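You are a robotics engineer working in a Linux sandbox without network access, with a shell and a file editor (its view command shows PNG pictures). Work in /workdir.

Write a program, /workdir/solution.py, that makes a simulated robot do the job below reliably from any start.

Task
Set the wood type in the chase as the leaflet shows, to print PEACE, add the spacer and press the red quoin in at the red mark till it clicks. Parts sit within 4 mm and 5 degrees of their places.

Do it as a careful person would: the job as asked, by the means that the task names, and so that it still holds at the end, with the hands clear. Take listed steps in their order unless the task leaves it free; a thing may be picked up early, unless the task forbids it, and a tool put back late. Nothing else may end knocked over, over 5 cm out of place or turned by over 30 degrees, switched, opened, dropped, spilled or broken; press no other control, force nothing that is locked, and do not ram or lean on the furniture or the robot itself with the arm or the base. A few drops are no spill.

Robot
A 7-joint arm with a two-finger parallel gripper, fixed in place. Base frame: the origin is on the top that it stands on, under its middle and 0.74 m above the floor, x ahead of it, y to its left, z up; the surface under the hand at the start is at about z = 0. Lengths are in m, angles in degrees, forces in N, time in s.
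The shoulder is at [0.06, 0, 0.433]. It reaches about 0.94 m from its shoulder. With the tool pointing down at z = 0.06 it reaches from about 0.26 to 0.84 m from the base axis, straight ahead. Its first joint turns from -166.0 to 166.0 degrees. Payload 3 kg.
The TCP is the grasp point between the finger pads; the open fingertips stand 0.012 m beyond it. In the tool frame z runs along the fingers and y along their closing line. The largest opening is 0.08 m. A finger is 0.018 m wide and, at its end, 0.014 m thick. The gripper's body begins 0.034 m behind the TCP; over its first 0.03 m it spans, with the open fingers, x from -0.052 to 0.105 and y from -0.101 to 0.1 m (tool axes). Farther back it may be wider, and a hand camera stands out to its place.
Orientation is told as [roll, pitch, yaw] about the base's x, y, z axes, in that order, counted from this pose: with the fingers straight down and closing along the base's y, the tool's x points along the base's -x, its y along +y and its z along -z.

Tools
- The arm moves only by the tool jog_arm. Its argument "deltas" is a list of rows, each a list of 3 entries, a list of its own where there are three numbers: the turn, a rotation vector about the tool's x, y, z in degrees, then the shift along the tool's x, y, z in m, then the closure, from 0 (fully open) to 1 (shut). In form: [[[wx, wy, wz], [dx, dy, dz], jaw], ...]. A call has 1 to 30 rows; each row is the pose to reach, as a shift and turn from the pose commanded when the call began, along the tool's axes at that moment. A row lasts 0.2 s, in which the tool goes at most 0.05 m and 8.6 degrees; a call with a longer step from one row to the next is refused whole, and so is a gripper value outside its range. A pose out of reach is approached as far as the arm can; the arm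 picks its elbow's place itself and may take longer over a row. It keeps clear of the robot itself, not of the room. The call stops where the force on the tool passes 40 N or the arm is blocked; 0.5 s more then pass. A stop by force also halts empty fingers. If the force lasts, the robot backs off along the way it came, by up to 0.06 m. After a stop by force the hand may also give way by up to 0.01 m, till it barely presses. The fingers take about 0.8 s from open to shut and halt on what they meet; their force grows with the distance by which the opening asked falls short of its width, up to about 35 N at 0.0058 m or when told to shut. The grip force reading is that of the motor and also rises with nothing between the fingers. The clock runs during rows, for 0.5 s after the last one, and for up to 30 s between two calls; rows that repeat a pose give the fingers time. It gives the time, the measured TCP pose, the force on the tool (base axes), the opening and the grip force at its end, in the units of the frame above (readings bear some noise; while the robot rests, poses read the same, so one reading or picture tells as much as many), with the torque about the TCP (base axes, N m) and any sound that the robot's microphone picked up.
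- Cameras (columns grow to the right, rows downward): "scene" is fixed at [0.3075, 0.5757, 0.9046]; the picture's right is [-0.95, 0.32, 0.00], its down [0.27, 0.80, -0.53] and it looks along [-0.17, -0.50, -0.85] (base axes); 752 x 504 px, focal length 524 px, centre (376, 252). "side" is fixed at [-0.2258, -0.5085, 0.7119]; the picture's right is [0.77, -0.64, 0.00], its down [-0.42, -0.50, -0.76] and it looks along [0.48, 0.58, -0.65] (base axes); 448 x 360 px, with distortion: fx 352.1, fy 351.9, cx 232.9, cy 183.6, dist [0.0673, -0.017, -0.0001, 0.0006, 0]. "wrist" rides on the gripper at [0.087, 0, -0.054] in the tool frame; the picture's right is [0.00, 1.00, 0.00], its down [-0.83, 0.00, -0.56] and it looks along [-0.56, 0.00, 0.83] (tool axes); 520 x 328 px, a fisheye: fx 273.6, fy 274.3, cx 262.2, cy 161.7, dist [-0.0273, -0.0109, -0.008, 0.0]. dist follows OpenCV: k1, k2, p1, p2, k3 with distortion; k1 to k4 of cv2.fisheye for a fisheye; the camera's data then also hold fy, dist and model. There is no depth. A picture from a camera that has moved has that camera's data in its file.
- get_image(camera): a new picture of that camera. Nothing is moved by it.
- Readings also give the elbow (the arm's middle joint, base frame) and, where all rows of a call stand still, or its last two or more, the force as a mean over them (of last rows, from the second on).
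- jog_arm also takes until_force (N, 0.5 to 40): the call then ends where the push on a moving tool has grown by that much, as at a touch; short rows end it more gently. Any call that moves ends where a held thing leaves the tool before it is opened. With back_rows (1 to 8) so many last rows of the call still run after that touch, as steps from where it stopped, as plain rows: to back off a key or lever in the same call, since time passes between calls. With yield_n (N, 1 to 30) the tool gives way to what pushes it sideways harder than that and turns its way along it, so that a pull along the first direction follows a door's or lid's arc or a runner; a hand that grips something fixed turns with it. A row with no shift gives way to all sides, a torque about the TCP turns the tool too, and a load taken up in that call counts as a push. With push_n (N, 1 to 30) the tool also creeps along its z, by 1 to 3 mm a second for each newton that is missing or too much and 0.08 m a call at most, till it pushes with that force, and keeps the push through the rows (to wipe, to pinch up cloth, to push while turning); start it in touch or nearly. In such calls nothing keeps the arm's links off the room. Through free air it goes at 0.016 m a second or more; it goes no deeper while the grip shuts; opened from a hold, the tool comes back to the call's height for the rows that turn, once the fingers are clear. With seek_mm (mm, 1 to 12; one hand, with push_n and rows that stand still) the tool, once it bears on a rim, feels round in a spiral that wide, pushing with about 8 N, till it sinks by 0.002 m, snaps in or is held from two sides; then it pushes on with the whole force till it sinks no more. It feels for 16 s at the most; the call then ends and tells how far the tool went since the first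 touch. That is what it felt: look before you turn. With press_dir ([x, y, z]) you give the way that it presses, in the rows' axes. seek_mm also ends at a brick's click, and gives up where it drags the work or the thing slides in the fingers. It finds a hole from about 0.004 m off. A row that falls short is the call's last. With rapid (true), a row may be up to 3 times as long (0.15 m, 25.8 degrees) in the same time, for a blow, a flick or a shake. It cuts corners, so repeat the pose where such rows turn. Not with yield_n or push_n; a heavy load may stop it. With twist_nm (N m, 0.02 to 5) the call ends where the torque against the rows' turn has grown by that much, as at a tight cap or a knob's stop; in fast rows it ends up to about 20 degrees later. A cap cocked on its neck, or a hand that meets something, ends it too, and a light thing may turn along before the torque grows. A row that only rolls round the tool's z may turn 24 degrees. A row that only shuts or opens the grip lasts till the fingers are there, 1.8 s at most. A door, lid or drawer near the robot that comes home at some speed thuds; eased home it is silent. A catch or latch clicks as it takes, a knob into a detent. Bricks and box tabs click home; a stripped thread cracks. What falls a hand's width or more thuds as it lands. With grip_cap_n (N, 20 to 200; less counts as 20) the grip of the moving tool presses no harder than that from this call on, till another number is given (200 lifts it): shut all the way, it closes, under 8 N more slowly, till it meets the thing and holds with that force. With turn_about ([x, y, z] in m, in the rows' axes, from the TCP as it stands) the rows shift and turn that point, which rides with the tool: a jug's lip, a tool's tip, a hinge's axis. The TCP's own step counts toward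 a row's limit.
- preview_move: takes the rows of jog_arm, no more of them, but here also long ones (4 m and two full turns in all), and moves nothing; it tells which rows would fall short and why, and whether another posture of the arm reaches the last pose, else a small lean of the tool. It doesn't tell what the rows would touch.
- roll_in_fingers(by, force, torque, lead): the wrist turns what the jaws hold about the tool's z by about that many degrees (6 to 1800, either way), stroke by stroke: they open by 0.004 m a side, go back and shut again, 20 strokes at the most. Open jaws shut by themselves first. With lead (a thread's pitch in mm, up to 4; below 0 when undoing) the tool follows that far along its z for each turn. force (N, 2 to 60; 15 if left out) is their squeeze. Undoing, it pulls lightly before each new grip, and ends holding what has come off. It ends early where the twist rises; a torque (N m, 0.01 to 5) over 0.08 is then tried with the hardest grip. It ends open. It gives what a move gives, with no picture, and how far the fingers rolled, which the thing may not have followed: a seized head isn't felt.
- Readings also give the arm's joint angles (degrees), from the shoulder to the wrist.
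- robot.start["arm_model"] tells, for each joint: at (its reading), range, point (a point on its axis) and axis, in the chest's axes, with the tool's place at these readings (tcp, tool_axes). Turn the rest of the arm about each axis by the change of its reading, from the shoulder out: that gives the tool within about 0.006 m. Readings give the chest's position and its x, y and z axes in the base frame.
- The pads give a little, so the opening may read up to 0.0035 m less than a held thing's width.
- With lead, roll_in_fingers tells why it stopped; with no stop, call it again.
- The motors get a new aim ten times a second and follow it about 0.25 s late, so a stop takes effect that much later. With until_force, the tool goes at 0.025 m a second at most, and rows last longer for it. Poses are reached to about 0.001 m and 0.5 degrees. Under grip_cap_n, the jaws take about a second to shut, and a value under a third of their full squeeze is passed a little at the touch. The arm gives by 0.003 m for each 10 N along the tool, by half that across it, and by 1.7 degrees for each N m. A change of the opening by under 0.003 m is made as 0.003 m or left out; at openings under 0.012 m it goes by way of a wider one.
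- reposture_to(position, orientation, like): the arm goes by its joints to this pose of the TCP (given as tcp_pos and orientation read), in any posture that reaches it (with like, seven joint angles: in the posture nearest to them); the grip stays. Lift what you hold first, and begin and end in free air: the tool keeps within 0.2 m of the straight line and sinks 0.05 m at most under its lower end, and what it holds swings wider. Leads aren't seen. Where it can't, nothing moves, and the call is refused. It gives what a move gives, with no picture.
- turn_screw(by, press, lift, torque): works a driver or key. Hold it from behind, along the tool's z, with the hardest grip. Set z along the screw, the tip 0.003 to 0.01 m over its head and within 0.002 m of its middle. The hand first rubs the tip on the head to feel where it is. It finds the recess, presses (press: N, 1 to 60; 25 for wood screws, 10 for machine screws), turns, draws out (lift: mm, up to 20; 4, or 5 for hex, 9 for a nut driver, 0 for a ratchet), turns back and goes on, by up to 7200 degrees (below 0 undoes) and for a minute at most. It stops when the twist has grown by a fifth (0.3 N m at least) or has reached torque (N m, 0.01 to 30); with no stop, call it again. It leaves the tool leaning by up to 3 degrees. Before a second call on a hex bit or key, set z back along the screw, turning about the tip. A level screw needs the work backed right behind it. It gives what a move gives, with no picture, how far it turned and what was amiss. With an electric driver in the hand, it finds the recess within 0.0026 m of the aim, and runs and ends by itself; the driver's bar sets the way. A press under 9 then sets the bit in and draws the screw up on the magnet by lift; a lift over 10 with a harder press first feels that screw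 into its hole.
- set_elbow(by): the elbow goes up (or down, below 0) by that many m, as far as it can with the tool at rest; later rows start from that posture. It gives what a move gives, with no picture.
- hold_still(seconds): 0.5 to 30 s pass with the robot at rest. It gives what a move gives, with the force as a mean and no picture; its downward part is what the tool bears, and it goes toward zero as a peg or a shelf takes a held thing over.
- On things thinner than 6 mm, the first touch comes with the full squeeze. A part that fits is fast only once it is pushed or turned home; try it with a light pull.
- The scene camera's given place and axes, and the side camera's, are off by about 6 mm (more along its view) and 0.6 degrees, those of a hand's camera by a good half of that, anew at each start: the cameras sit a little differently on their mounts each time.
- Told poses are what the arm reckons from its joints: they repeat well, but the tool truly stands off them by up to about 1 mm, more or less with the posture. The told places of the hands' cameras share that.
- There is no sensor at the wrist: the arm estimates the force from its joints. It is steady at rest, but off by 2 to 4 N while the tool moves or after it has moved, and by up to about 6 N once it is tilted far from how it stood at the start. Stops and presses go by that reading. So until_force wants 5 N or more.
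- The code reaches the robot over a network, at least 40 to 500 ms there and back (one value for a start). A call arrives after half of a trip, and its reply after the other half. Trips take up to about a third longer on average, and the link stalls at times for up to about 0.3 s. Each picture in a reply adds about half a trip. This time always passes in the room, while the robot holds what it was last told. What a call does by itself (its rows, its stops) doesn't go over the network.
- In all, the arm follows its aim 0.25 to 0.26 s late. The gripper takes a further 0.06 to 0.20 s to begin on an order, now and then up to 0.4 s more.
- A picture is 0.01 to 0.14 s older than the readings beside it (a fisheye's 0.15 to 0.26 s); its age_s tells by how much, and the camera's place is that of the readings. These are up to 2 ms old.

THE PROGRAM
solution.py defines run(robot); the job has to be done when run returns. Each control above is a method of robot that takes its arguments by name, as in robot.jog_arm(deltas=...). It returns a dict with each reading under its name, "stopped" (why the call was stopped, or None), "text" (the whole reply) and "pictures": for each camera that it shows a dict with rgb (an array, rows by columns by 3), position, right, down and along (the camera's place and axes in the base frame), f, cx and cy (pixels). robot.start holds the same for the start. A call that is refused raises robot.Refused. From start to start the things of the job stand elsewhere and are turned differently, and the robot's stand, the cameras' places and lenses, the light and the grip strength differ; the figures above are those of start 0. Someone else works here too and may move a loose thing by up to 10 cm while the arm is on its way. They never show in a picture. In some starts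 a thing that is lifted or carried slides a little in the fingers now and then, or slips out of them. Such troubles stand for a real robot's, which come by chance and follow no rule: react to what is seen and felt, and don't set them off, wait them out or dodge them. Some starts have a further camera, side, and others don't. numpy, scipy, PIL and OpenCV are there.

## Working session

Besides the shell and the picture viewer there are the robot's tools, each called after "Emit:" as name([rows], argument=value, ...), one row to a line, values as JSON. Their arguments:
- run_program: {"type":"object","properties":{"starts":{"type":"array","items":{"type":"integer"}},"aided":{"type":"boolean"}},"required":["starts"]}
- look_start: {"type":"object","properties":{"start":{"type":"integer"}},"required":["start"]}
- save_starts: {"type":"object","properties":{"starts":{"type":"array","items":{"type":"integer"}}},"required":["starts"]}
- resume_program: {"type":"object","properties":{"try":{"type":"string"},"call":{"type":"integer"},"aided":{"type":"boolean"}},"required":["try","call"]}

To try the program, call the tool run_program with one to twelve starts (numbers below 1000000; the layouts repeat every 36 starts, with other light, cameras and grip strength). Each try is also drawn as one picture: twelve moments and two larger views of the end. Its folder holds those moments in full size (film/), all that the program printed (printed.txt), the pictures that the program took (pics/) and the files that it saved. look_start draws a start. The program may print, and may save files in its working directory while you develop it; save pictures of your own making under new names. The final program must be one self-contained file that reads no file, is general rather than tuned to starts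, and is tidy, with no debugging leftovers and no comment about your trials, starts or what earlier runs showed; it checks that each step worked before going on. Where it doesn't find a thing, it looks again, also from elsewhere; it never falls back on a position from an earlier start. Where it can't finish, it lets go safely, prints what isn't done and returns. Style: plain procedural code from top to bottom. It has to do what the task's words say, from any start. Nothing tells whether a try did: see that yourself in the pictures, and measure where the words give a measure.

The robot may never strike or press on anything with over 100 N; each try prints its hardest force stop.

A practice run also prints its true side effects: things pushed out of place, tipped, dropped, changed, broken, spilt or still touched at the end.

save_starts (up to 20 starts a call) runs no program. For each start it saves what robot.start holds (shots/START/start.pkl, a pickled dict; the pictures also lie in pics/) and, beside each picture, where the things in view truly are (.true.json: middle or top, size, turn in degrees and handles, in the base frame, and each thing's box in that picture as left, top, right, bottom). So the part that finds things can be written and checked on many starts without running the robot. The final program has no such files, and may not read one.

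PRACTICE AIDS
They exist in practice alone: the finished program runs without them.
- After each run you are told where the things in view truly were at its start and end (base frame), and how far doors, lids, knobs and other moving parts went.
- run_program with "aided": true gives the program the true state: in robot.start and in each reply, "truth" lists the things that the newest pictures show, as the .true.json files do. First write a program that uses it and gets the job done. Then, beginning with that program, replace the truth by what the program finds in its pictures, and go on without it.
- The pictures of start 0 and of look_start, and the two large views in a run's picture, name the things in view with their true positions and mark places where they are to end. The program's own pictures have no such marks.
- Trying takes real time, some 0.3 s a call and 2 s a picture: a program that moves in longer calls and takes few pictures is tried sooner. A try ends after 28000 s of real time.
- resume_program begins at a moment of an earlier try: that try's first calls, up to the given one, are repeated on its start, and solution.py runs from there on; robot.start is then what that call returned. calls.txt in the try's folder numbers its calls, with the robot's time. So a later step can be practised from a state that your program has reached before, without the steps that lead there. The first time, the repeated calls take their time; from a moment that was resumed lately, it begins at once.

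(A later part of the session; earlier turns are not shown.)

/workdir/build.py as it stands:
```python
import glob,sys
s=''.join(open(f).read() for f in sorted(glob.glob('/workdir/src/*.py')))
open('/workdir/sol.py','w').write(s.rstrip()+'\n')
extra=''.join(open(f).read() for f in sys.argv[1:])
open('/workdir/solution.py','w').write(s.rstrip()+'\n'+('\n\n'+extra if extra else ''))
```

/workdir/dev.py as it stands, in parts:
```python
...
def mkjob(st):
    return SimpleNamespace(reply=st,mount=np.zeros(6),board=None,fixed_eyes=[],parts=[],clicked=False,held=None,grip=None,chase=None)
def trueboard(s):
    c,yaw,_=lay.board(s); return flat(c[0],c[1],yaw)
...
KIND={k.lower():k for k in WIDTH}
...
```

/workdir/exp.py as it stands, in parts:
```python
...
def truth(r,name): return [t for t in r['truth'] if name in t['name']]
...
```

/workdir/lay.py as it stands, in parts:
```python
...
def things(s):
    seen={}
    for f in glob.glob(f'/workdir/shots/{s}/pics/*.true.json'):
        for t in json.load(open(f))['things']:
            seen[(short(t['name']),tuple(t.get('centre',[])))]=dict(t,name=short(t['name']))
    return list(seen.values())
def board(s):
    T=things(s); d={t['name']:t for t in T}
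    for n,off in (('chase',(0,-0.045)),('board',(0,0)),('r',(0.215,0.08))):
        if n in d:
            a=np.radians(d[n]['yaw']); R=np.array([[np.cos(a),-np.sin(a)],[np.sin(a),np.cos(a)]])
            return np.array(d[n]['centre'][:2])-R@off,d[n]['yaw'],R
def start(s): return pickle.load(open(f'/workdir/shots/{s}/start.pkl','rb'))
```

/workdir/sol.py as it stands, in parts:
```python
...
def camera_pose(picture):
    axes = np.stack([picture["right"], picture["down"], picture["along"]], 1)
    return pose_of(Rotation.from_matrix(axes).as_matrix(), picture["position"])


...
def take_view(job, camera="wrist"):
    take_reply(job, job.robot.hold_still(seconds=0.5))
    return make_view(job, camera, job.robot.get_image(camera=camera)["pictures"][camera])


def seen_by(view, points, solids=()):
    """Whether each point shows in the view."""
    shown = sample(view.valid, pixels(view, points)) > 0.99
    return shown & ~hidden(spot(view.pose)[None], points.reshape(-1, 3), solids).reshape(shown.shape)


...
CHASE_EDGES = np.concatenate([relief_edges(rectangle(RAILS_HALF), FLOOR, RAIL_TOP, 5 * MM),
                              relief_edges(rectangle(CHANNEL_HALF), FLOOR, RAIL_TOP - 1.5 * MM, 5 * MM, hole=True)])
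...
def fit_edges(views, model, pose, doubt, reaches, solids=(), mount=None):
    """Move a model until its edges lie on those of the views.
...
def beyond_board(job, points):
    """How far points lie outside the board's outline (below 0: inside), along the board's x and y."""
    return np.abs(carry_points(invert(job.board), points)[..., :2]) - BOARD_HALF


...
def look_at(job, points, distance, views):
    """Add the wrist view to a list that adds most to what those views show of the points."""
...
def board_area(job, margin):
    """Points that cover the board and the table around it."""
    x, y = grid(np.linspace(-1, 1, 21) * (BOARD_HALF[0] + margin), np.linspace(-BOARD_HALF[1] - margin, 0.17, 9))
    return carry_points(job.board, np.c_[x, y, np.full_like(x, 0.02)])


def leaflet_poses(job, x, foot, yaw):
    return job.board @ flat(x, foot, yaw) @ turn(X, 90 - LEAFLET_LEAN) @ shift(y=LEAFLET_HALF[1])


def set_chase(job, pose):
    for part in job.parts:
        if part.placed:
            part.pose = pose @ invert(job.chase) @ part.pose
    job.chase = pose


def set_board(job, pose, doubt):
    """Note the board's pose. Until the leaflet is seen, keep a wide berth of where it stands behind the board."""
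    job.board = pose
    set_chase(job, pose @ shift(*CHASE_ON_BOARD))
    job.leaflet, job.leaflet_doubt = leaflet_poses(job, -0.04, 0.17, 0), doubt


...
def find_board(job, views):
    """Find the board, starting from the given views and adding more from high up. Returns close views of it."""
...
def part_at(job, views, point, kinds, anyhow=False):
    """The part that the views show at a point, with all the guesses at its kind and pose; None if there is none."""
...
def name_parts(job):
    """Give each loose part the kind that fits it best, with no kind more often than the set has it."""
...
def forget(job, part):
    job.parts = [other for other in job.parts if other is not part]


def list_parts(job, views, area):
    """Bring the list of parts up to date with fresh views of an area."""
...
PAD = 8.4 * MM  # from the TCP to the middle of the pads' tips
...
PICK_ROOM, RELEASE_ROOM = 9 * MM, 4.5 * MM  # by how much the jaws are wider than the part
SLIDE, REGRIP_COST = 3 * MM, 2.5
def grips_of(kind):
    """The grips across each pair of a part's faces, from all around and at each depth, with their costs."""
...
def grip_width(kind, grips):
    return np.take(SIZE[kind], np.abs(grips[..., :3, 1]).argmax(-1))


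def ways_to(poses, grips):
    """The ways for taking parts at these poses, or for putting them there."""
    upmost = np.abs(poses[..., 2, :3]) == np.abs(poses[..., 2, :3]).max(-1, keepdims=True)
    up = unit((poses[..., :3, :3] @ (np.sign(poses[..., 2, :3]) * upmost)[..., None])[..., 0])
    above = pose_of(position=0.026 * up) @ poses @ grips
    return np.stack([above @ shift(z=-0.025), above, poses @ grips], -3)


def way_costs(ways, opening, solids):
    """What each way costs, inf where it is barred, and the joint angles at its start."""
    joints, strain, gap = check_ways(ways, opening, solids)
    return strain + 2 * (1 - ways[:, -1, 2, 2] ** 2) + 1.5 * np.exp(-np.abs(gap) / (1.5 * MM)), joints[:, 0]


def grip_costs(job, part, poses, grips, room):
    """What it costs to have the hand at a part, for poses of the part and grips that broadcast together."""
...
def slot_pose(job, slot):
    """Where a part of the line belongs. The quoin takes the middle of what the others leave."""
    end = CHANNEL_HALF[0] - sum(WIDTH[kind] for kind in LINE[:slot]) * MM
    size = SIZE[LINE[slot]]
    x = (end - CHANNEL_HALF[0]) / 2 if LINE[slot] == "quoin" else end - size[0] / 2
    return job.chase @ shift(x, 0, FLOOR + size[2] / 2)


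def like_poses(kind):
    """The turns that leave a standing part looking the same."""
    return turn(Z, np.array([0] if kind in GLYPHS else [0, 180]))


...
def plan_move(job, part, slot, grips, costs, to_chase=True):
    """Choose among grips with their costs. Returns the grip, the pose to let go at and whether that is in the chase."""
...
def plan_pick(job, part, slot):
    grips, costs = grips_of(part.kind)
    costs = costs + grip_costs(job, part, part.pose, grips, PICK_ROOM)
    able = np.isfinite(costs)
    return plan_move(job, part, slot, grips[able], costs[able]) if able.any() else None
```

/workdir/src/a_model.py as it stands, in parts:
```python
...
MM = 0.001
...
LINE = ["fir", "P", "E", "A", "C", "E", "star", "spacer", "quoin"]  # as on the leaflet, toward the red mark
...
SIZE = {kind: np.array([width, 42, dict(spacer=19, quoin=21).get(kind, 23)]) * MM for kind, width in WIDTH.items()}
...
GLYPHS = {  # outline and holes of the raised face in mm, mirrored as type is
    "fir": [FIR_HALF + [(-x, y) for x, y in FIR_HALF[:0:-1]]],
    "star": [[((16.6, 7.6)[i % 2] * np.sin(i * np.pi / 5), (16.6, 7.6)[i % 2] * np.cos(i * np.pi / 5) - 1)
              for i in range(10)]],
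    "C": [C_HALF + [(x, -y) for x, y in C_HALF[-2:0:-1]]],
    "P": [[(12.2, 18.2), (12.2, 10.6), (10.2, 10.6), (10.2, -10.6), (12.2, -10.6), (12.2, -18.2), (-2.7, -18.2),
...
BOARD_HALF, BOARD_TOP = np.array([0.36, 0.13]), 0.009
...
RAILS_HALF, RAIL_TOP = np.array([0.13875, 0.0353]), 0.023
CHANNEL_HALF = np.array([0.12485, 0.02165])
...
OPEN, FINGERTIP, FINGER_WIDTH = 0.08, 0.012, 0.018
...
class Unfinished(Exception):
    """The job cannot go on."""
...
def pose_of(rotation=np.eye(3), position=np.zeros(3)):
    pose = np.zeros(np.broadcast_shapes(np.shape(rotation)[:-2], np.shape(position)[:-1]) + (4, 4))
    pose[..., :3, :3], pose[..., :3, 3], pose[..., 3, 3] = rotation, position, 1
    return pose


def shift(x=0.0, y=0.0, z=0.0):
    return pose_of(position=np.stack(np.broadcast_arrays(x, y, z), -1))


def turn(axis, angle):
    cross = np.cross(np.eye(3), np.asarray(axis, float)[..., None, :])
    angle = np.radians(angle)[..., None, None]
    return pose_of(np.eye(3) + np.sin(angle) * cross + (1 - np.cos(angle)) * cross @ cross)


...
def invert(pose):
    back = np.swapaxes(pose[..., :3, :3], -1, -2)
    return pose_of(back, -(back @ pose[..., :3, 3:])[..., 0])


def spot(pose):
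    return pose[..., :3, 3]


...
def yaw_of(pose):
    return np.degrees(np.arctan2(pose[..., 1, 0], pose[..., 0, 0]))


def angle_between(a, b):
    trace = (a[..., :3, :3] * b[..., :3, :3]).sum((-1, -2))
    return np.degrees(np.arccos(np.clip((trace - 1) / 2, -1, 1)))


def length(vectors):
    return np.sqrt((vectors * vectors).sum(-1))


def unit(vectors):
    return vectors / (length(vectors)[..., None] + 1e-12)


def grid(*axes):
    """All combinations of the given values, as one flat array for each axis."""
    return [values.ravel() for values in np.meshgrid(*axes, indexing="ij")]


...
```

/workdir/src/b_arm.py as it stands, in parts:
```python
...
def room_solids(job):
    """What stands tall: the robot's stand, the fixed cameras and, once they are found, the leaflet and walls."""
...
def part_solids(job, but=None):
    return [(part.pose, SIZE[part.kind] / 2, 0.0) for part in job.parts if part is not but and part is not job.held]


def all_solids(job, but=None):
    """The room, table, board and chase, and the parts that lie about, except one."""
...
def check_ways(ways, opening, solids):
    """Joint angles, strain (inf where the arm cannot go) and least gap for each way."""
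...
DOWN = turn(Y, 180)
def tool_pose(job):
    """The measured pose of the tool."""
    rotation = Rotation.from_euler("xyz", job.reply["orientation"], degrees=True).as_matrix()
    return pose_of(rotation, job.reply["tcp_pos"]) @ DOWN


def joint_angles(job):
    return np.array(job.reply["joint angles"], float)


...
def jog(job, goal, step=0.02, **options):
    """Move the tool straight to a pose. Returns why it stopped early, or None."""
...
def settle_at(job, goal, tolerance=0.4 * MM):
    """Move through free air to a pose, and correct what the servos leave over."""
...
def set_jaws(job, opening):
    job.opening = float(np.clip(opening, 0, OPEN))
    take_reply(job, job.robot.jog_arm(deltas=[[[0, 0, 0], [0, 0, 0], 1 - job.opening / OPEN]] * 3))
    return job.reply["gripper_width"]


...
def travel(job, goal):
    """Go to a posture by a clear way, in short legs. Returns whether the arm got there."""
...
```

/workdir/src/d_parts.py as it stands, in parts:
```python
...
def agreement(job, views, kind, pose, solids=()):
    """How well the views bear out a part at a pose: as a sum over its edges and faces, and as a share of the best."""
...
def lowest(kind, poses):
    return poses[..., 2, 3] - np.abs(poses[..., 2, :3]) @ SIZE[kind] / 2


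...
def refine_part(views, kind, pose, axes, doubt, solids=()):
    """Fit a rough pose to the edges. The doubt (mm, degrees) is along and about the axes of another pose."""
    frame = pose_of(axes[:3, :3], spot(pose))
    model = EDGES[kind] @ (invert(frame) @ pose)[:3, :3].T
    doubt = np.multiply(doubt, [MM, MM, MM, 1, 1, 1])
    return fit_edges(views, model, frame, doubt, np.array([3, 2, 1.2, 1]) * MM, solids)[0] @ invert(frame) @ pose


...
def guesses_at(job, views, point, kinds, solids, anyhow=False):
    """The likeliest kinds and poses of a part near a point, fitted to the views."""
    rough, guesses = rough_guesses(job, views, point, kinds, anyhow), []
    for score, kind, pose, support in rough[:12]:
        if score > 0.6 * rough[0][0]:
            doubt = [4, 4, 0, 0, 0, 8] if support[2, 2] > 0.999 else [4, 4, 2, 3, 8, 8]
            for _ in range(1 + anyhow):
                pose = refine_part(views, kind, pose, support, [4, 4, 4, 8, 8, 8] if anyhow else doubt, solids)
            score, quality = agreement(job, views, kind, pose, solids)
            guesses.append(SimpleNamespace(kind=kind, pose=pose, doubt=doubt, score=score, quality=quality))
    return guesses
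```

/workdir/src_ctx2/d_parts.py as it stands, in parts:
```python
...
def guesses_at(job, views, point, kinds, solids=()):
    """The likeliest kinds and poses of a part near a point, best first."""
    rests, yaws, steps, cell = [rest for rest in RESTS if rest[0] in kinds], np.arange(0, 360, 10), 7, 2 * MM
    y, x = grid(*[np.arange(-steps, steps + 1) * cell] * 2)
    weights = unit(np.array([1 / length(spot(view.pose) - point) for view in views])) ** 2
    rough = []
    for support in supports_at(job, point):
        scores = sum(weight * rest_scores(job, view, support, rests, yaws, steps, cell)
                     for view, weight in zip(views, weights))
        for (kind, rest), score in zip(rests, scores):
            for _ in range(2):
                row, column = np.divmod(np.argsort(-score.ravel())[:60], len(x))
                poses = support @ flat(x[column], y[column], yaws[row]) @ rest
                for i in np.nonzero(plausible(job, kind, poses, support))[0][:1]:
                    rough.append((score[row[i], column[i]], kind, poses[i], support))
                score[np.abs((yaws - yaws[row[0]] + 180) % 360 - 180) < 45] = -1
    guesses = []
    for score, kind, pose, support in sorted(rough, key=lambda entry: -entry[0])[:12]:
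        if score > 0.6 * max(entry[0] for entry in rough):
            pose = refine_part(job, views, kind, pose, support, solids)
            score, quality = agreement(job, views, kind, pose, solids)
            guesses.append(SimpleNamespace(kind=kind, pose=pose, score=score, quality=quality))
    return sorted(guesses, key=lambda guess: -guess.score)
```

```bash
cd /workdir && cat >> dev.py <<'EOF'
def truejob(s,sign=1):
    st=lay.start(s); job=mkjob(st); set_board(job,trueboard(s),.004); job.lens=st['pictures']['wrist']
    job.wrist_camera=invert(tool_pose(job))@camera_pose(job.lens); job.fixed_eyes=[p['position'] for c,p in st['pictures'].items() if c!='wrist']
    for t in lay.things(s):
        c=np.array(t['centre'])
        if t['name']=='leaflet':
            l=spot(invert(job.board)@shift(*c)); job.leaflet=leaflet_poses(job,l[0],l[1]-.0965,(t['yaw']-yaw_of(job.board)+90)%180-90)
        if t['name'] not in KIND: continue
        R=turn(Z,t['yaw'])
        if t['tilt']>150: R=R@turn(Y,180)
        elif t['tilt']>50: R=R@turn(Y,90*sign)
        if 0<abs(t['tilt']-90*round(t['tilt']/90)):
            b=beyond_board(job,c[None])[0]; out=job.board[:3,b.argmax()]*np.sign(job.board[:3,b.argmax()]@(c-spot(job.board)))
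            R=turn(np.cross(Z,out),abs(t['tilt']-90*round(t['tilt']/90)))@R
        job.parts.append(SimpleNamespace(kind=KIND[t['name']],pose=shift(*c)@R,placed=False,named=True))
    return job
def gtxt(kind,pose,g):
    T=pose@g; return f"{'xyz'[np.abs(g[:3,1]).argmax()]}{np.degrees(np.arcsin(T[2,0])):.0f}"
EOF
cat > t4.py <<'EOF'
import os; os.environ['OMP_NUM_THREADS']=os.environ['OPENBLAS_NUM_THREADS']='1'
from dev import *; from multiprocessing import Pool; cv2.setNumThreads(0)
def one(s):
    job=truejob(s); t0=time.time(); out=[]
    for slot,kind in enumerate(LINE):
        c=[p for p in job.parts if p.kind==kind and not p.placed]
        if not c: 
            job.parts.append(SimpleNamespace(kind=kind,pose=slot_pose(job,slot),placed=True)); out.append(kind+':unseen'); continue
        part=min(c,key=lambda p:length(spot(p.pose)-spot(job.chase))); txt=[]
        for k in range(5):
            pl=plan_pick(job,part,slot)
            if pl is None:
                g,_=grips_of(kind); txt.append('NOPICK' if not np.isfinite(grip_costs(job,part,part.pose,g,PICK_ROOM)).any() else 'NOPLACE'); break
            d=spot(invert(slot_pose(job,slot))@pl.place)*1000
            txt.append(gtxt(kind,part.pose,pl.grip)+(f"[{-d[0]:.0f},{d[2]:.0f}]" if pl.in_chase and (d[0]<-3.5 or d[2]>1.5) else '')); part.pose=pl.place
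            if pl.in_chase: break
            P=pl.place; i=np.abs(P[2,:3]).argmax(); up=P[:3,i]*np.sign(P[2,i]); ax=np.cross(up,Z); R=turn(unit(ax),np.degrees(np.arcsin(length(ax))))@pose_of(P[:3,:3])
            part.pose=shift(*spot(P)[:2],BOARD_TOP+SIZE[kind][i]/2)@R
        else: txt.append('LOOP')
        part.pose=slot_pose(job,slot); part.placed=True; out.append(kind+':'+'>'.join(txt))
    return f"{s} {time.time()-t0:.0f}s "+' '.join(out)
S=[int(a) for a in sys.argv[1:]] or range(36)
with Pool(2) as p: print('\n'.join(p.map(one,S,1)))
EOF
python3 t4.py
```

```text
0 13s fir:y-0>x30[3,3] P:x-22[19,3] E:y-8>x22[19,3] A:x-0>x22[19,3] C:x-22[19,3] E:x-22[19,3] star:x-8[19,1] spacer:x-0[18,1] quoin:y52[-0,3]
1 5s fir:x-0 P:y-0 E:y-30>y-0 A:y-0 C:x-11>y-0 E:NOPICK star:y-0 spacer:y7[3,3] quoin:y8>y45>y7
2 5s fir:y-0 P:NOPICK E:y-0 A:y37[3,5] C:y-0 E:x-22>y7 star:y1[3,3] spacer:x-11[18,5] quoin:y-30>y-30>x15[-0,7]
3 2s fir:NOPICK P:y9 E:y-0 A:y-2 C:y-0 E:y25[3,3] star:y-0 spacer:y-2[3,3] quoin:y45>y-0
4 4s fir:y-0 P:x-8>y-0 E:y-0 A:NOPICK C:x-16>y-0 E:y17>y-0 star:y-0 spacer:y-1[3,3] quoin:y-23>y15[-0,3]
5 2s fir:x-0 P:x-9>y-0 E:y13 A:y-0 C:y-0 E:y-0 star:y-0 spacer:y-4 quoin:y-34>y-0
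6 3s fir:y-0 P:y-0 E:y-0 A:y21>y-0 C:y-4 E:y-0 star:x-7>y-0 spacer:y9[3,3] quoin:y45>y-0
7 3s fir:x-0 P:y-0 E:y-22[3,3] A:y-0 C:x7[19,1] E:y-0 star:x-8>y-0 spacer:y-8[3,5] quoin:y-30>y-0
8 6s fir:x-7[3,3] P:x-7>y-0 E:y-0 A:y4 C:y22[3,3] E:y38>y-8 star:y-22[3,3] spacer:x22[18,5] quoin:y12>y-30>x15[-0,7]
9 4s fir:x-3 P:x3>y-0 E:y-0 A:y-0 C:y-0 E:y-0 star:y-0 spacer:y-0 quoin:z-0>y52>y-0
10 4s fir:x-11[3,3] P:y15[3,3] E:x-22>y15[3,3] A:y7 C:y8[3,7] E:y-23>y-0 star:y-0 spacer:y8 quoin:y-29>y-0
11 2s fir:y-0 P:y-0 E:y-0 A:y-0 C:y-0 E:y-0 star:y-0 spacer:y7[3,3] quoin:y52>y-0
12 5s fir:x-0 P:y-0 E:y7 A:y-10 C:y-0 E:y-8 star:x7>y22[3,3] spacer:x22[18,5] quoin:y-30>x15[-0,7]
13 2s fir:x19 P:y-0>y-38[3,7] E:y22>y0 A:x23>y-0 C:x18[19,1] E:y15 star:y-0 spacer:y-0 quoin:y52[-0,5]
14 7s fir:x22[3,3] P:x22[19,3] E:x22[19,3] A:x-8[19,1] C:y45[3,5] E:y13 star:y-0 spacer:y7[3,3] quoin:z-15>y45>y-0
15 3s fir:x14 P:y-0 E:y-0 A:x15>y-0 C:y-0 E:y30[3,3] star:y-0 spacer:y7[3,3] quoin:y45>y-0
16 1s fir:x-0 P:y-0 E:y-0 A:y-0 C:y-0 E:y-0 star:y-15 spacer:y-8[3,3] quoin:y52[-0,5]
17 3s fir:x6 P:y-0 E:y-0 A:y-0 C:x-0[19,1] E:y-8 star:y17[3,3] spacer:z-22>x37>y-0 quoin:y45>y-0
18 3s fir:y-0 P:y-0 E:y-0 A:y-0 C:y-0 E:x-15>y-0 star:y-0 spacer:y12[3,3] quoin:y45>y-0
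19 5s fir:x-0 P:y-0 E:y22>y-0 A:x-26>y-0 C:y-0 E:y-0 star:x-7>y-0 spacer:y30[3,5] quoin:y7>y45>y-0
20 3s fir:y-0 P:x-7>y-0 E:x7[19,1] A:x-22>y-0 C:y-0 E:y-0 star:y-8 spacer:y-15[3,3] quoin:y45>y-15
21 7s fir:x-0 P:NOPICK E:y-0 A:x-26>y-0 C:y-0 E:z-8>y37>y-8 star:x-0>y22[3,3] spacer:x22[18,5] quoin:y-26>x15[-0,7]
22 2s fir:x-0 P:y-0 E:y-0 A:y-0 C:y-0 E:y15 star:x-11>y-0 spacer:y-23>y7[3,3] quoin:y52[-0,5]
23 3s fir:y-0 P:y-0 E:y-0 A:x-15>y-0 C:y-0 E:y20 star:y-0 spacer:y7[3,3] quoin:y45>y-0
24 5s fir:y-0 P:y-0 E:y-0 A:x40>y-0 C:y-0 E:y-0 star:x14[19,1] spacer:z45>x37>y-0 quoin:z23>y-30>y-0
25 5s fir:NOPICK P:y-8>y7 E:y22[3,3] A:y-9[3,3] C:y-11>y30[3,3] E:x52[19,1] star:x-0>x52[19,1] spacer:NOPLACE quoin:NOPLACE
26 2s fir:x-0 P:y-0 E:y7[3,3] A:y-0 C:y-0 E:y-15 star:y-0 spacer:y-8[3,3] quoin:z-0>y52>y-0
27 2s fir:y12 P:y-0 E:y-0 A:y-0 C:y-0 E:y-0 star:y-0 spacer:y-15[3,3] quoin:y20>y45>y-0
28 3s fir:y-0 P:y-0 E:y5 A:y-0 C:y-0 E:y-0 star:y-0 spacer:y45>y7[3,3] quoin:y48>y7
29 1s fir:x-0 P:y-0 E:y-0 A:y-0 C:y-3[3,3] E:y-22[3,3] star:y19[3,3] spacer:y15[3,3] quoin:y-0>y52[-0,5]
30 3s fir:y-0 P:y-0 E:x35>y-0 A:y1 C:y7 E:y22[3,3] star:y22[3,3] spacer:y30[3,5] quoin:y-23>y30[-0,3]
31 2s fir:x-0 P:y-0 E:y-0 A:y-0 C:y-0 E:y-0 star:y-0 spacer:y-1 quoin:y45>y-0
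32 2s fir:NOPICK P:x-0[19,1] E:y7 A:y-0 C:y-0 E:y32>y0 star:y-0 spacer:y30[3,5] quoin:y45>y-0
33 3s fir:x-0 P:x-8>y-0 E:y-8 A:x7[19,1] C:y-0 E:y15[3,3] star:y-0 spacer:y-0 quoin:z7>y45>y-0
34 9s fir:y7 P:y45[3,5] E:x-0>y22[3,3] A:y-0>y22[3,3] C:y30[3,3] E:x6>x52[19,1] star:x-7>x52[19,1] spacer:NOPLACE quoin:NOPLACE
35 3s fir:y0>x-0 P:y34[3,7] E:y-0 A:x7[19,1] C:y-17>y0 E:y-8[3,5] star:y-0 spacer:y-8[3,3] quoin:z-0>y52[-0,5]
```

```bash
cd /workdir && python3 - <<'EOF'
def sub(f,a,b):
    s=open(f).read(); assert s.count(a)==1,(f,a,s.count(a)); open(f,'w').write(s.replace(a,b))
sub('src/d_parts.py',"pose=pose, doubt=doubt, score","pose=pose, score")
EOF
cat > src/g_hand.py <<'EOF'
# ---------------------------------------------------------------- handling parts
def creep(job, goal, force, step):
    """Move toward a pose till the push has grown by a force. Returns how far from it the tool is then."""
    jog(job, goal, step, until_force=force)
    return length(spot(tool_pose(job)) - spot(goal))


def go_to(job, way, opening, but):
    """Travel to the start of a way, in a posture that can follow it."""
    joints, _, gap = check_ways(way[None], opening, all_solids(job, but))
    return gap[0] > -2 * MM and travel(job, joints[0, 0]) and settle_at(job, way[0], 2 * MM)


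def withdraw(job):
    """Rise straight up from the work, then draw back along the fingers."""
    above = shift(z=0.026) @ tool_pose(job)
    jog(job, above, 0.01)
    jog(job, above @ shift(z=-0.025))


def holding(job):
    """Whether the part is still between the jaws. If it isn't, it is to be looked for under the hand."""
    if job.held is not None and job.reply["gripper_width"] < 8 * MM:
        print(f"The {job.held.kind} slipped out of the fingers.")
        job.held.pose = shift(*spot(tool_pose(job))[:2], 0.022)
        job.held = None
    return job.held is not None


def refit_part(job, views, part):
    """A known part's pose as fitted to the views."""
    level = np.abs(part.pose[2, :3]).max() > 0.9999
    doubt = [3, 3, 0, 0, 0, 5] if level else [2, 2, 2, 3, 3, 3]
    return refine_part(views, part.kind, part.pose, np.eye(4), doubt, room_solids(job) + part_solids(job, part))


def refit_chase(job, views):
    """Fit the chase to close views, as the arm reckons its place in this posture. Returns whether it fits."""
    solids = room_solids(job) + [(part.pose, SIZE[part.kind] / 2, MM) for part in job.parts]
    pose, _, share = fit_edges(views, CHASE_EDGES, shift(z=-job.chase[2, 3]) @ job.chase,
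                               [1.5 * MM, 2 * MM, 0.5 * MM, 0, 0, 0.7], np.array([4, 2.5, 1.5, 1]) * MM, solids)
    if share > 0.4:
        set_chase(job, pose)
    return share > 0.4


def measure_grip(job, view):
    """See how the part sits in the fingers; it may have slid or swung."""
    kind, fits = job.held.kind, []
    for down, swing in [(0, 0), (4, 0), (8, 0), (2, 12), (2, -12), (2, 25), (2, -25)]:
        pads = view.tool @ shift(z=PAD)
        pose = shift(z=-down * MM) @ pads @ turn(Y, swing) @ invert(pads) @ view.tool @ invert(job.grip)
        pose = refine_part([view], kind, pose, view.tool, [2, 0.5, 1.5, 2, 4, 2])
        fits.append((agreement(job, [view], kind, pose)[1] + 0.03 * (not fits), pose))
    quality, pose = max(fits, key=lambda fit: fit[0])
    job.held.pose = pose if quality > 0.2 else view.tool @ invert(job.grip)
    job.grip = invert(job.held.pose) @ view.tool


def pick(job, part, grip):
    """Take a part after a last look from just above it. Returns whether it is held."""
    width = grip_width(part.kind, grip)
    set_jaws(job, width + PICK_ROOM)
    if not go_to(job, ways_to(part.pose, grip), width + PICK_ROOM, part):
        return False
    view, solids = take_view(job), room_solids(job) + part_solids(job, part)
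    part.pose = refit_part(job, [view] + part.views, part)
    in_sight = seen_by(view, spot(part.pose)[None], solids)[0]
    if in_sight and agreement(job, [view], part.kind, part.pose, solids)[1] < 0.1:
        return False
    way = ways_to(part.pose, grip)
    if settle_at(job, way[1]) and creep(job, way[2], 10, 4 * MM) < 2.5 * MM:
        if -4 * MM < set_jaws(job, 0) - width < 2.5 * MM:
            in_tool = invert(tool_pose(job)) @ part.pose
            in_tool[1, 3] = 0
            job.held, job.grip = part, invert(in_tool)
        else:
            set_jaws(job, max(width, job.reply["gripper_width"]) + PICK_ROOM)
    jog(job, way[1], 0.008)
    jog(job, way[0])
    return holding(job)


def let_go(job):
    part, job.held = job.held, None
    part.pose = tool_pose(job) @ invert(job.grip)
    set_jaws(job, max(grip_width(part.kind, job.grip), job.reply["gripper_width"]) + RELEASE_ROOM)
    withdraw(job)


def lower_into_chase(job, way, slot):
    """Lower the held part between the rails, feeling to both sides if it meets one, and slide it up to the line."""
    for aside in np.array([0, 1.2, -1.2]) * MM:
        goal = pose_of(position=job.chase[:3, 1] * aside) @ way[2]
        if not settle_at(job, shift(z=0.013) @ goal) or not holding(job):
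            return False
        if creep(job, goal, 9, 1.5 * MM) < 2.5 * MM:
            short = -spot(invert(slot_pose(job, slot)) @ goal @ invert(job.grip))[0]
            if MM < short < SLIDE + MM:
                creep(job, pose_of(position=job.chase[:3, 0] * (short + 1.5 * MM)) @ tool_pose(job), 5, 0.5 * MM)
            return True
    return False


def deliver(job, slot, tries_at_chase=3):
    """Set the held part into the chase or, where that can't be done with this grip, down on the board."""
    for attempt in range(tries_at_chase + 3):
        plan = plan_move(job, job.held, slot, job.grip[None], np.zeros(1), attempt < tries_at_chase)
        if plan is None:
            break
        place, opening = invert(job.chase) @ plan.place, grip_width(job.held.kind, job.grip) + RELEASE_ROOM
        way = ways_to(plan.place, job.grip)
        arrived = go_to(job, way, opening, job.held) and settle_at(job, way[1], MM)
        view = take_view(job)
        if not holding(job):
            return
        measure_grip(job, view)
        if not arrived:
            continue
        aligned = not plan.in_chase or refit_chase(job, [view])
        way = ways_to(job.chase @ place, job.grip)
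        if aligned and check_ways(way[None], opening, all_solids(job))[2][0] > -1.5 * MM:
            if plan.in_chase:
                down = lower_into_chase(job, way, slot)
            else:
                down = settle_at(job, way[1], MM) and creep(job, shift(z=-MM) @ way[2], 7, 2.5 * MM) < 4 * MM
            if holding(job) and down:
                return let_go(job)
        withdraw(job)
        if not holding(job):
            return
    raise Unfinished(f"the {job.held.kind} could not be set down")


def fingertip_way(job, part, points, direction, stroke, heading):
    """The best way for the shut fingertips to meet a part at one of the points and go on by a stroke, or None."""
    yaw, tilt = grid(heading + np.arange(0, 360, 90), np.arange(-30, 53, 7.5))
    turns, half = turn(Z, yaw) @ DOWN @ turn(Y, tilt), np.array([9, 14, 3]) * MM
    foremost = (FINGERTIP - half[2]) * Z + half * np.clip(5 * direction @ turns[:, :3, :3], -1, 1)
    touch = (pose_of(position=points[:, None]) @ turns @ pose_of(position=-foremost)).reshape(-1, 4, 4)
    start = pose_of(position=-4 * MM * direction) @ touch
    above = shift(z=0.02) @ start
    ways = np.stack([above @ shift(z=-0.025), above, start, pose_of(position=stroke * direction) @ touch], 1)
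    costs = way_costs(ways, 0, all_solids(job, part))[0] + 200 * np.repeat(points[:, 2], len(turns))
    costs[check_ways(ways[:, :3], 0, all_solids(job))[2] <= 0] = np.inf
    return (ways[costs.argmin()], costs.min()) if np.isfinite(costs.min()) else (None, np.inf)


def bring_fingertips(job, part, way):
    set_jaws(job, 0)
    return go_to(job, way, 0, part) and settle_at(job, way[1], MM) and creep(job, way[2], 9, 4 * MM) < 2 * MM


def push_home(job, part, slot):
    """Push a part along the channel till it meets the line."""
    along, short = job.chase[:3, 0], -spot(invert(slot_pose(job, slot)) @ part.pose)[0]
    back = spot(slot_pose(job, slot)) - along * (short + SIZE[part.kind][0] / 2)
    points = back * [1, 1, 0] + np.outer(RAIL_TOP + np.array([4.5, 6.5, 8.5]) * MM, Z)
    way, _ = fingertip_way(job, part, points, along, short, yaw_of(job.chase))
    if way is None:
        return False
    if bring_fingertips(job, part, way):
        if short < 6 * MM or creep(job, pose_of(position=-5 * MM * along) @ way[3], 8, 3 * MM) < 2 * MM:
            creep(job, pose_of(position=3 * MM * along) @ way[3], 5, 0.5 * MM)
        part.pose = pose_of(position=along * (short + along @ (spot(tool_pose(job)) - spot(way[3])))) @ part.pose
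        jog(job, pose_of(position=-2 * MM * along) @ tool_pose(job))
    withdraw(job)
    return True


def press_quoin(job, part, slot):
    """Press on the quoin with the shut fingertips till it clicks."""
    seated = spot(slot_pose(job, slot)) + SIZE["quoin"] * Z / 2
    proud = max(spot(part.pose)[2] + SIZE["quoin"][2] / 2 - seated[2], MM)
    way, _ = fingertip_way(job, part, (seated + proud * Z)[None], -Z, proud, yaw_of(job.chase))
    if way is None:
        return False
    if bring_fingertips(job, part, way):
        for force in (20, 32):
            creep(job, shift(z=-force * 0.45 * MM) @ way[3], force, MM)
            jog(job, way[2], 4 * MM)
            if job.clicked:
                break
    withdraw(job)
    return True


EOF
cat > src/h_job.py <<'EOF'
# ---------------------------------------------------------------- the job
def begin(robot):
    """The state of the job, which all steps share."""
    pictures = robot.start["pictures"]
    job = SimpleNamespace(robot=robot, reply=robot.start, opening=OPEN, lens=pictures["wrist"], mount=np.zeros(6),
                          board=None, chase=None, parts=[], held=None, grip=None, clicked=False)
    job.fixed_eyes = [picture["position"] for camera, picture in pictures.items() if camera != "wrist"]
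    job.wrist_camera = invert(tool_pose(job)) @ camera_pose(job.lens)
    job.home = joint_angles(job)
    return job


def survey(job):
    """Find the board and everything on it."""
    views = [take_view(job, camera) for camera in job.robot.start["pictures"]]
    list_parts(job, find_board(job, views), board_area(job, 0.07))


def search_near(job, point):
    x, y = grid(*[np.arange(-0.12, 0.121, 0.03)] * 2)
    area, views = np.c_[x + point[0], y + point[1], np.full_like(x, 0.02)][np.hypot(x, y) < 0.13], []
    for _ in range(4):
        look_at(job, area, 0.22, views)
    if views:
        list_parts(job, views, area)


def search_widely(job):
    area, views = board_area(job, 0.18), []
    for _ in range(14):
        look_at(job, area, 0.24, views)
    if views:
        list_parts(job, views, area)


def is_plain(part):
    """Whether the views leave no doubt about a part: it fits well, and any other guess fits clearly worse."""
    rivals = [guess.score for guess in part.guesses if guess.kind != part.kind
              or angle_between(guess.pose, part.pose @ like_poses(part.kind)).min() > 8]
    simple = part.pose[2, 2] > 0.9999 and part.kind != "spacer"
    return part.quality > 0.3 and max(rivals, default=0) < 0.9 * part.score and (simple or len(part.views) > 1)


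def inspect(job, part):
    """Look closely at where a part is thought to be, and note what is there in its stead."""
    kinds = [part.kind] if part.kind in ("spacer", "quoin") else list(GLYPHS)
    views, point, found = [], spot(part.pose), part
    for _ in range(3):
        look_at(job, point[None], 0.15, views)
        forget(job, found)
        if views and (np.abs(spot(invert(job.chase) @ part.pose))[:2] < RAILS_HALF).all():
            refit_chase(job, views)
        found = part_at(job, views, point, kinds) if views else None
        if found:
            point = spot(found.pose)
            job.parts.append(found)
            if is_plain(found):
                break
    if views and (found is None or found.quality < 0.3):
        forget(job, found)
        found = max(filter(None, [found, part_at(job, views, point, kinds, anyhow=True)]),
                    key=lambda seen: seen.quality, default=None)
        found = found if found and found.quality > 0.2 else None
        job.parts += [found] if found else []
    name_parts(job)
    return found


def locate(job, slot):
    """The part for a slot, freshly inspected. Where it is missing, look around its last place, then everywhere."""
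    kind, last_place, searches = LINE[slot], None, 0
    for _ in range(12):
        known = [part for part in job.parts if part.kind == kind and part.named and not part.placed]
        if known:
            part = min(known, key=lambda part: length(spot(part.pose) - spot(slot_pose(job, slot))))
            last_place, found = spot(part.pose), inspect(job, part)
            if found and found.named and found.kind == kind:
                return found
            continue
        searches += 1
        if searches == 1 and last_place is not None:
            search_near(job, last_place)
        elif searches <= 2:
            survey(job)
        elif searches <= 4:
            search_widely(job)
        else:
            break
    raise Unfinished(f"the {kind} was not found")


def set_part(job, slot):
    """Work on one part, looking after each step, until it is seen to sit in its slot."""
    for _ in range(12):
        part = locate(job, slot)
        error = invert(slot_pose(job, slot)) @ part.pose
        (along, aside, up), askew = spot(error), angle_between(error, like_poses(part.kind)).min()
        if part.kind == "quoin":
            if job.clicked:
                part.placed = True
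                return
            if abs(along) < 5 * MM and abs(aside) < 3 * MM and up < 12 * MM and askew < 20:
                if press_quoin(job, part, slot):
                    continue
        elif abs(aside) < 3 * MM and abs(up) < 3 * MM and askew < 4.5 and along > -2 * CHANNEL_HALF[0]:
            if along > -2.5 * MM:
                part.placed = True
                return
            if push_home(job, part, slot):
                continue
        plan = plan_pick(job, part, slot)
        if plan is None:
            raise Unfinished(f"the hand cannot get at the {part.kind}")
        if pick(job, part, plan.grip):
            deliver(job, slot)
    raise Unfinished(f"the {LINE[slot]} would not sit in its place")


def stand_clear(job):
    """Put down whatever is held, open the hand and take it well away."""
    if holding(job):
        under = BOARD_TOP - lowest(job.held.kind, tool_pose(job) @ invert(job.grip)) - 0.012
        creep(job, shift(z=under) @ tool_pose(job), 7, 3 * MM)
        let_go(job)
    if not travel(job, job.home):
        jog(job, shift(z=0.15) @ tool_pose(job), until_force=10)
    set_jaws(job, OPEN)


def run(robot):
    job = begin(robot)
    try:
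        survey(job)
        for slot in range(len(LINE)):
            set_part(job, slot)
        print("PEACE is set, and the quoin has clicked home.")
    except (Unfinished, robot.Refused) as reason:
        print(f"Not done: {reason}. Still to be set: {', '.join(LINE[sum(part.placed for part in job.parts):])}.")
    stand_clear(job)
EOF
cat > hook_log.py <<'EOF'
import pickle, time, traceback, sys
LOG=open('log.txt','w'); DEPTH=[0]; REC=[]; JOB=[None]
def say(*a): print(' '*DEPTH[0]+' '.join(str(x) for x in a),file=LOG,flush=True)
def mm(v): return np.round(np.array(v)*1000,1).tolist()
class Rec:
    def __init__(s, r): s.r=r; s.start=r.start; s.Refused=r.Refused; REC.append(('start','',{},r.start)); s.t=0; s.truth={}
    def __getattr__(s, n):
        def f(**k):
            t=time.time()
            try: o=getattr(s.r,n)(**k)
            except s.r.Refused as e:
                say('REFUSED',n,str(e)[:200]); raise
            s.t+=time.time()-t
            REC.append((n,'',k,o))
            for t in o.get('truth',[]): s.truth[t['name'],tuple(np.round(t['centre'],2)) if 'letter e' in t['name'] else 0]=t
            if o.get('stopped') and 'as much as was asked' not in o['stopped']: say('#',len(REC)-1,'STOP',n,o['stopped'][:70],o['contact_force'])
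            if o.get('heard'): say('#',len(REC)-1,'HEARD',o['heard'],n,o.get('contact_force'))
            return o
        return f
def ptxt(p):
    if p is None: return 'None'
    j=JOB[0]; q=invert(j.chase)@p.pose
    return f"{p.kind}{mm(spot(q))} y{yaw_of(q):.1f} t{np.degrees(np.arccos(np.clip(q[2,2],-1,1))):.0f} q{p.quality:.2f} s{p.score*1000:.0f} v{len(p.views)}"
def etxt(d): return f"{mm(spot(d))} {np.round(Rotation.from_matrix(d[:3,:3]).as_rotvec(degrees=True),1).tolist()}"
def ttxt(p):
    T=list(JOB[0].robot.truth.values())
    if not T or p is None: return ''
    t=min([t for t in T if t['size'][1]==.042],key=lambda t:length(spot(p.pose)-t['centre']))
    return f"| true {t['name'][:8]} d{mm((spot(p.pose)-t['centre'])@JOB[0].chase[:3,:3])} y{(yaw_of(p.pose)-t['yaw']+180)%360-180:.0f} t{t['tilt']}"
def wrap(name,after=None,before=None,enter=False):
    g=globals(); f=g[name]
    def w(*a,**k):
        b=before(*a) if before else None
        if enter: say(f'{name} #{len(REC)}',b if isinstance(b,str) else ''); DEPTH[0]+=1
        try: r=f(*a,**k)
        finally: DEPTH[0]-=enter
        if after:
            t=after(r,b,*a)
            if t: say(name+':',t)
        return r
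    g[name]=w
def force(j): return np.round(np.array(j.reply['contact_force'])@j.chase[:3,:3],1).tolist()
def plantxt(r,b,j,part,slot):
    if r is None: return 'NONE'
    ax='xyz'[np.abs(r.grip[:3,1]).argmax()]; t=lambda P:f"{np.degrees(np.arcsin((P@r.grip)[2,0])):.0f}"
    return f"{ax} {t(part.pose)}->{t(r.place)} {'chase' if r.in_chase else 'board'} {mm(spot(invert(slot_pose(j,slot))@r.place))} c{r.cost:.1f}"
wrap('begin',lambda r,b,*a:JOB.__setitem__(0,r))
for n in('survey','search_near','search_widely','deliver','push_home','press_quoin','stand_clear','shove','check_line'):
    if n in globals(): wrap(n,enter=True)
wrap('set_part',before=lambda j,s:LINE[s],enter=True)
wrap('list_parts',lambda r,b,j,*a:'; '.join(ptxt(p)+('' if p.named else ' UNNAMED') for p in j.parts if not p.placed))
wrap('inspect',lambda r,b,j,p:f'#{len(REC)} '+ptxt(r)+ttxt(r))
wrap('plan_pick',plantxt)
wrap('pick',lambda r,b,j,p,g:f"{r} w{j.reply['gripper_width']} hover {etxt(invert(b)@p.pose)}",lambda j,p,g:p.pose.copy(),enter=True)
wrap('measure_grip',lambda r,b,j,v:etxt(pose_of(b[:3,:3].T)@j.grip@invert(b)@pose_of(b[:3,:3])*0+invert(pose_of(position=spot(invert(b))))@invert(j.grip)@b@pose_of(position=spot(invert(b))))+f" q{agreement(j,[v],j.held.kind,j.held.pose)[1]:.2f}"+ttxt(j.held),lambda j,v:j.grip.copy())
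wrap('refit_chase',lambda r,b,j,v:f"{r} {etxt(invert(b)@j.chase)}",lambda j,v:j.chase.copy())
wrap('creep',lambda r,b,j,g,f,s:f"#{len(REC)-1} {mm((spot(tool_pose(j))-spot(g))@j.chase[:3,:3])} F{force(j)} {'stop' if j.reply['stopped'] else ''}")
wrap('go_to',lambda r,b,*a:None if r else 'FAILED')
wrap('travel',lambda r,b,*a:None if r else 'FAILED')
wrap('settle_at',lambda r,b,j,g,*a:None if r else 'FAILED '+etxt(invert(g)@tool_pose(j))+str(j.reply['joint angles']))
_run=run
def run(robot):
    robot=Rec(robot); t0=time.time()
    try: _run(robot)
    except Exception: traceback.print_exc(); say(traceback.format_exc())
    say('real',round(time.time()-t0),'in calls',round(robot.t),'calls',len(REC),'robot time',JOB[0].reply['time_s'])
    pickle.dump(REC,open('rec.pkl','wb'))
EOF
python3 build.py hook_log.py && python3 -c "import sol"
```

```text
(no output)
```

Emit:
run_program(starts=[16,31], aided=true)

```text
start 16: the program ran to its end; ended at 601 s after 428 calls; force stops 0; side effects: none; picture: runs/017_start16/film.png
truly, at the start (base frame, m): spacer block middle [0.29, 0.045, 0.019], turned 1.0 degrees; star ornament block middle [0.773, 0.207, 0.021], turned 175.0 degrees; letter e block middle [0.404, 0.013, 0.021], turned 147.0 degrees; letter c block middle [0.52, -0.011, 0.021], turned -55.0 degrees; letter a block middle [0.725, 0.404, 0.021], turned -86.0 degrees; letter e block middle [0.591, 0.382, 0.021], turned -39.0 degrees; letter p block middle [0.702, 0.245, 0.021], turned 24.0 degrees; fir ornament block middle [0.643, 0.088, 0.021], turned 74.0 degrees; spring quoin middle [0.379, -0.174, 0.017], turned -152.0 degrees; letter r block middle [0.445, -0.059, 0.021], turned -135.0 degrees
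truly, at the end (base frame, m): spacer block middle [0.577, 0.25, 0.023], turned -135.0 degrees; star ornament block middle [0.558, 0.23, 0.025], turned -135.0 degrees; letter e block middle [0.472, 0.144, 0.025], turned -135.0 degrees; letter c block middle [0.516, 0.188, 0.025], turned -135.0 degrees; letter a block middle [0.493, 0.166, 0.025], turned -135.0 degrees; letter e block middle [0.536, 0.208, 0.025], turned -135.0 degrees; letter p block middle [0.453, 0.125, 0.025], turned -135.0 degrees; fir ornament block middle [0.432, 0.104, 0.025], turned -135.0 degrees; spring quoin middle [0.592, 0.263, 0.024], turned -135.0 degrees; letter r block middle [0.445, -0.059, 0.021], turned -135.0 degrees
PEACE is set, and the quoin has clicked home.

start 31: the program ran to its end; ended at 562 s after 411 calls; force stops 0; side effects: none; picture: runs/017_start31/film.png
truly, at the start (base frame, m): spacer block middle [0.385, -0.202, 0.016], turned 43.0 degrees; star ornament block middle [0.708, 0.142, 0.021], turned 108.0 degrees; letter e block middle [0.369, -0.051, 0.021], turned -36.0 degrees; letter c block middle [0.509, 0.042, 0.021], turned 100.0 degrees; letter a block middle [0.722, 0.388, 0.021], turned -81.0 degrees; letter e block middle [0.604, 0.389, 0.021], turned -46.0 degrees; letter p block middle [0.808, 0.203, 0.012], turned 139.0 degrees; fir ornament block middle [0.627, 0.066, 0.021], turned 4.0 degrees; spring quoin middle [0.34, 0.074, 0.017], turned -64.0 degrees; letter r block middle [0.445, -0.059, 0.021], turned -135.0 degrees; type setting board middle [0.541, 0.149, 0.007], turned -135.0 degrees; leaflet middle [0.77, -0.033, 0.133], turned -133.0 degrees; type chase middle [0.509, 0.181, 0.016], turned -135.0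 degrees; letter n block middle [0.654, 0.34, 0.021], turned -131.0 degrees
truly, at the end (base frame, m): spacer block middle [0.577, 0.249, 0.023], turned -135.0 degrees; star ornament block middle [0.558, 0.229, 0.025], turned -135.0 degrees; letter e block middle [0.472, 0.144, 0.025], turned -135.0 degrees; letter c block middle [0.516, 0.188, 0.025], turned -135.0 degrees; letter a block middle [0.494, 0.165, 0.025], turned -135.0 degrees; letter e block middle [0.536, 0.207, 0.025], turned -135.0 degrees; letter p block middle [0.453, 0.125, 0.025], turned -135.0 degrees; fir ornament block middle [0.432, 0.103, 0.025], turned -135.0 degrees; spring quoin middle [0.592, 0.263, 0.024], turned 45.0 degrees; letter r block middle [0.445, -0.059, 0.021], turned -135.0 degrees; type setting board middle [0.541, 0.149, 0.007], turned -135.0 degrees; leaflet middle [0.77, -0.033, 0.133], turned -133.0 degrees; type chase middle [0.509, 0.181, 0.016], turned -135.0 degrees; letter n block middle [0.654, 0.34, 0.021], turned -131.0 degrees
PEACE is set, and the quoin has clicked home.
```

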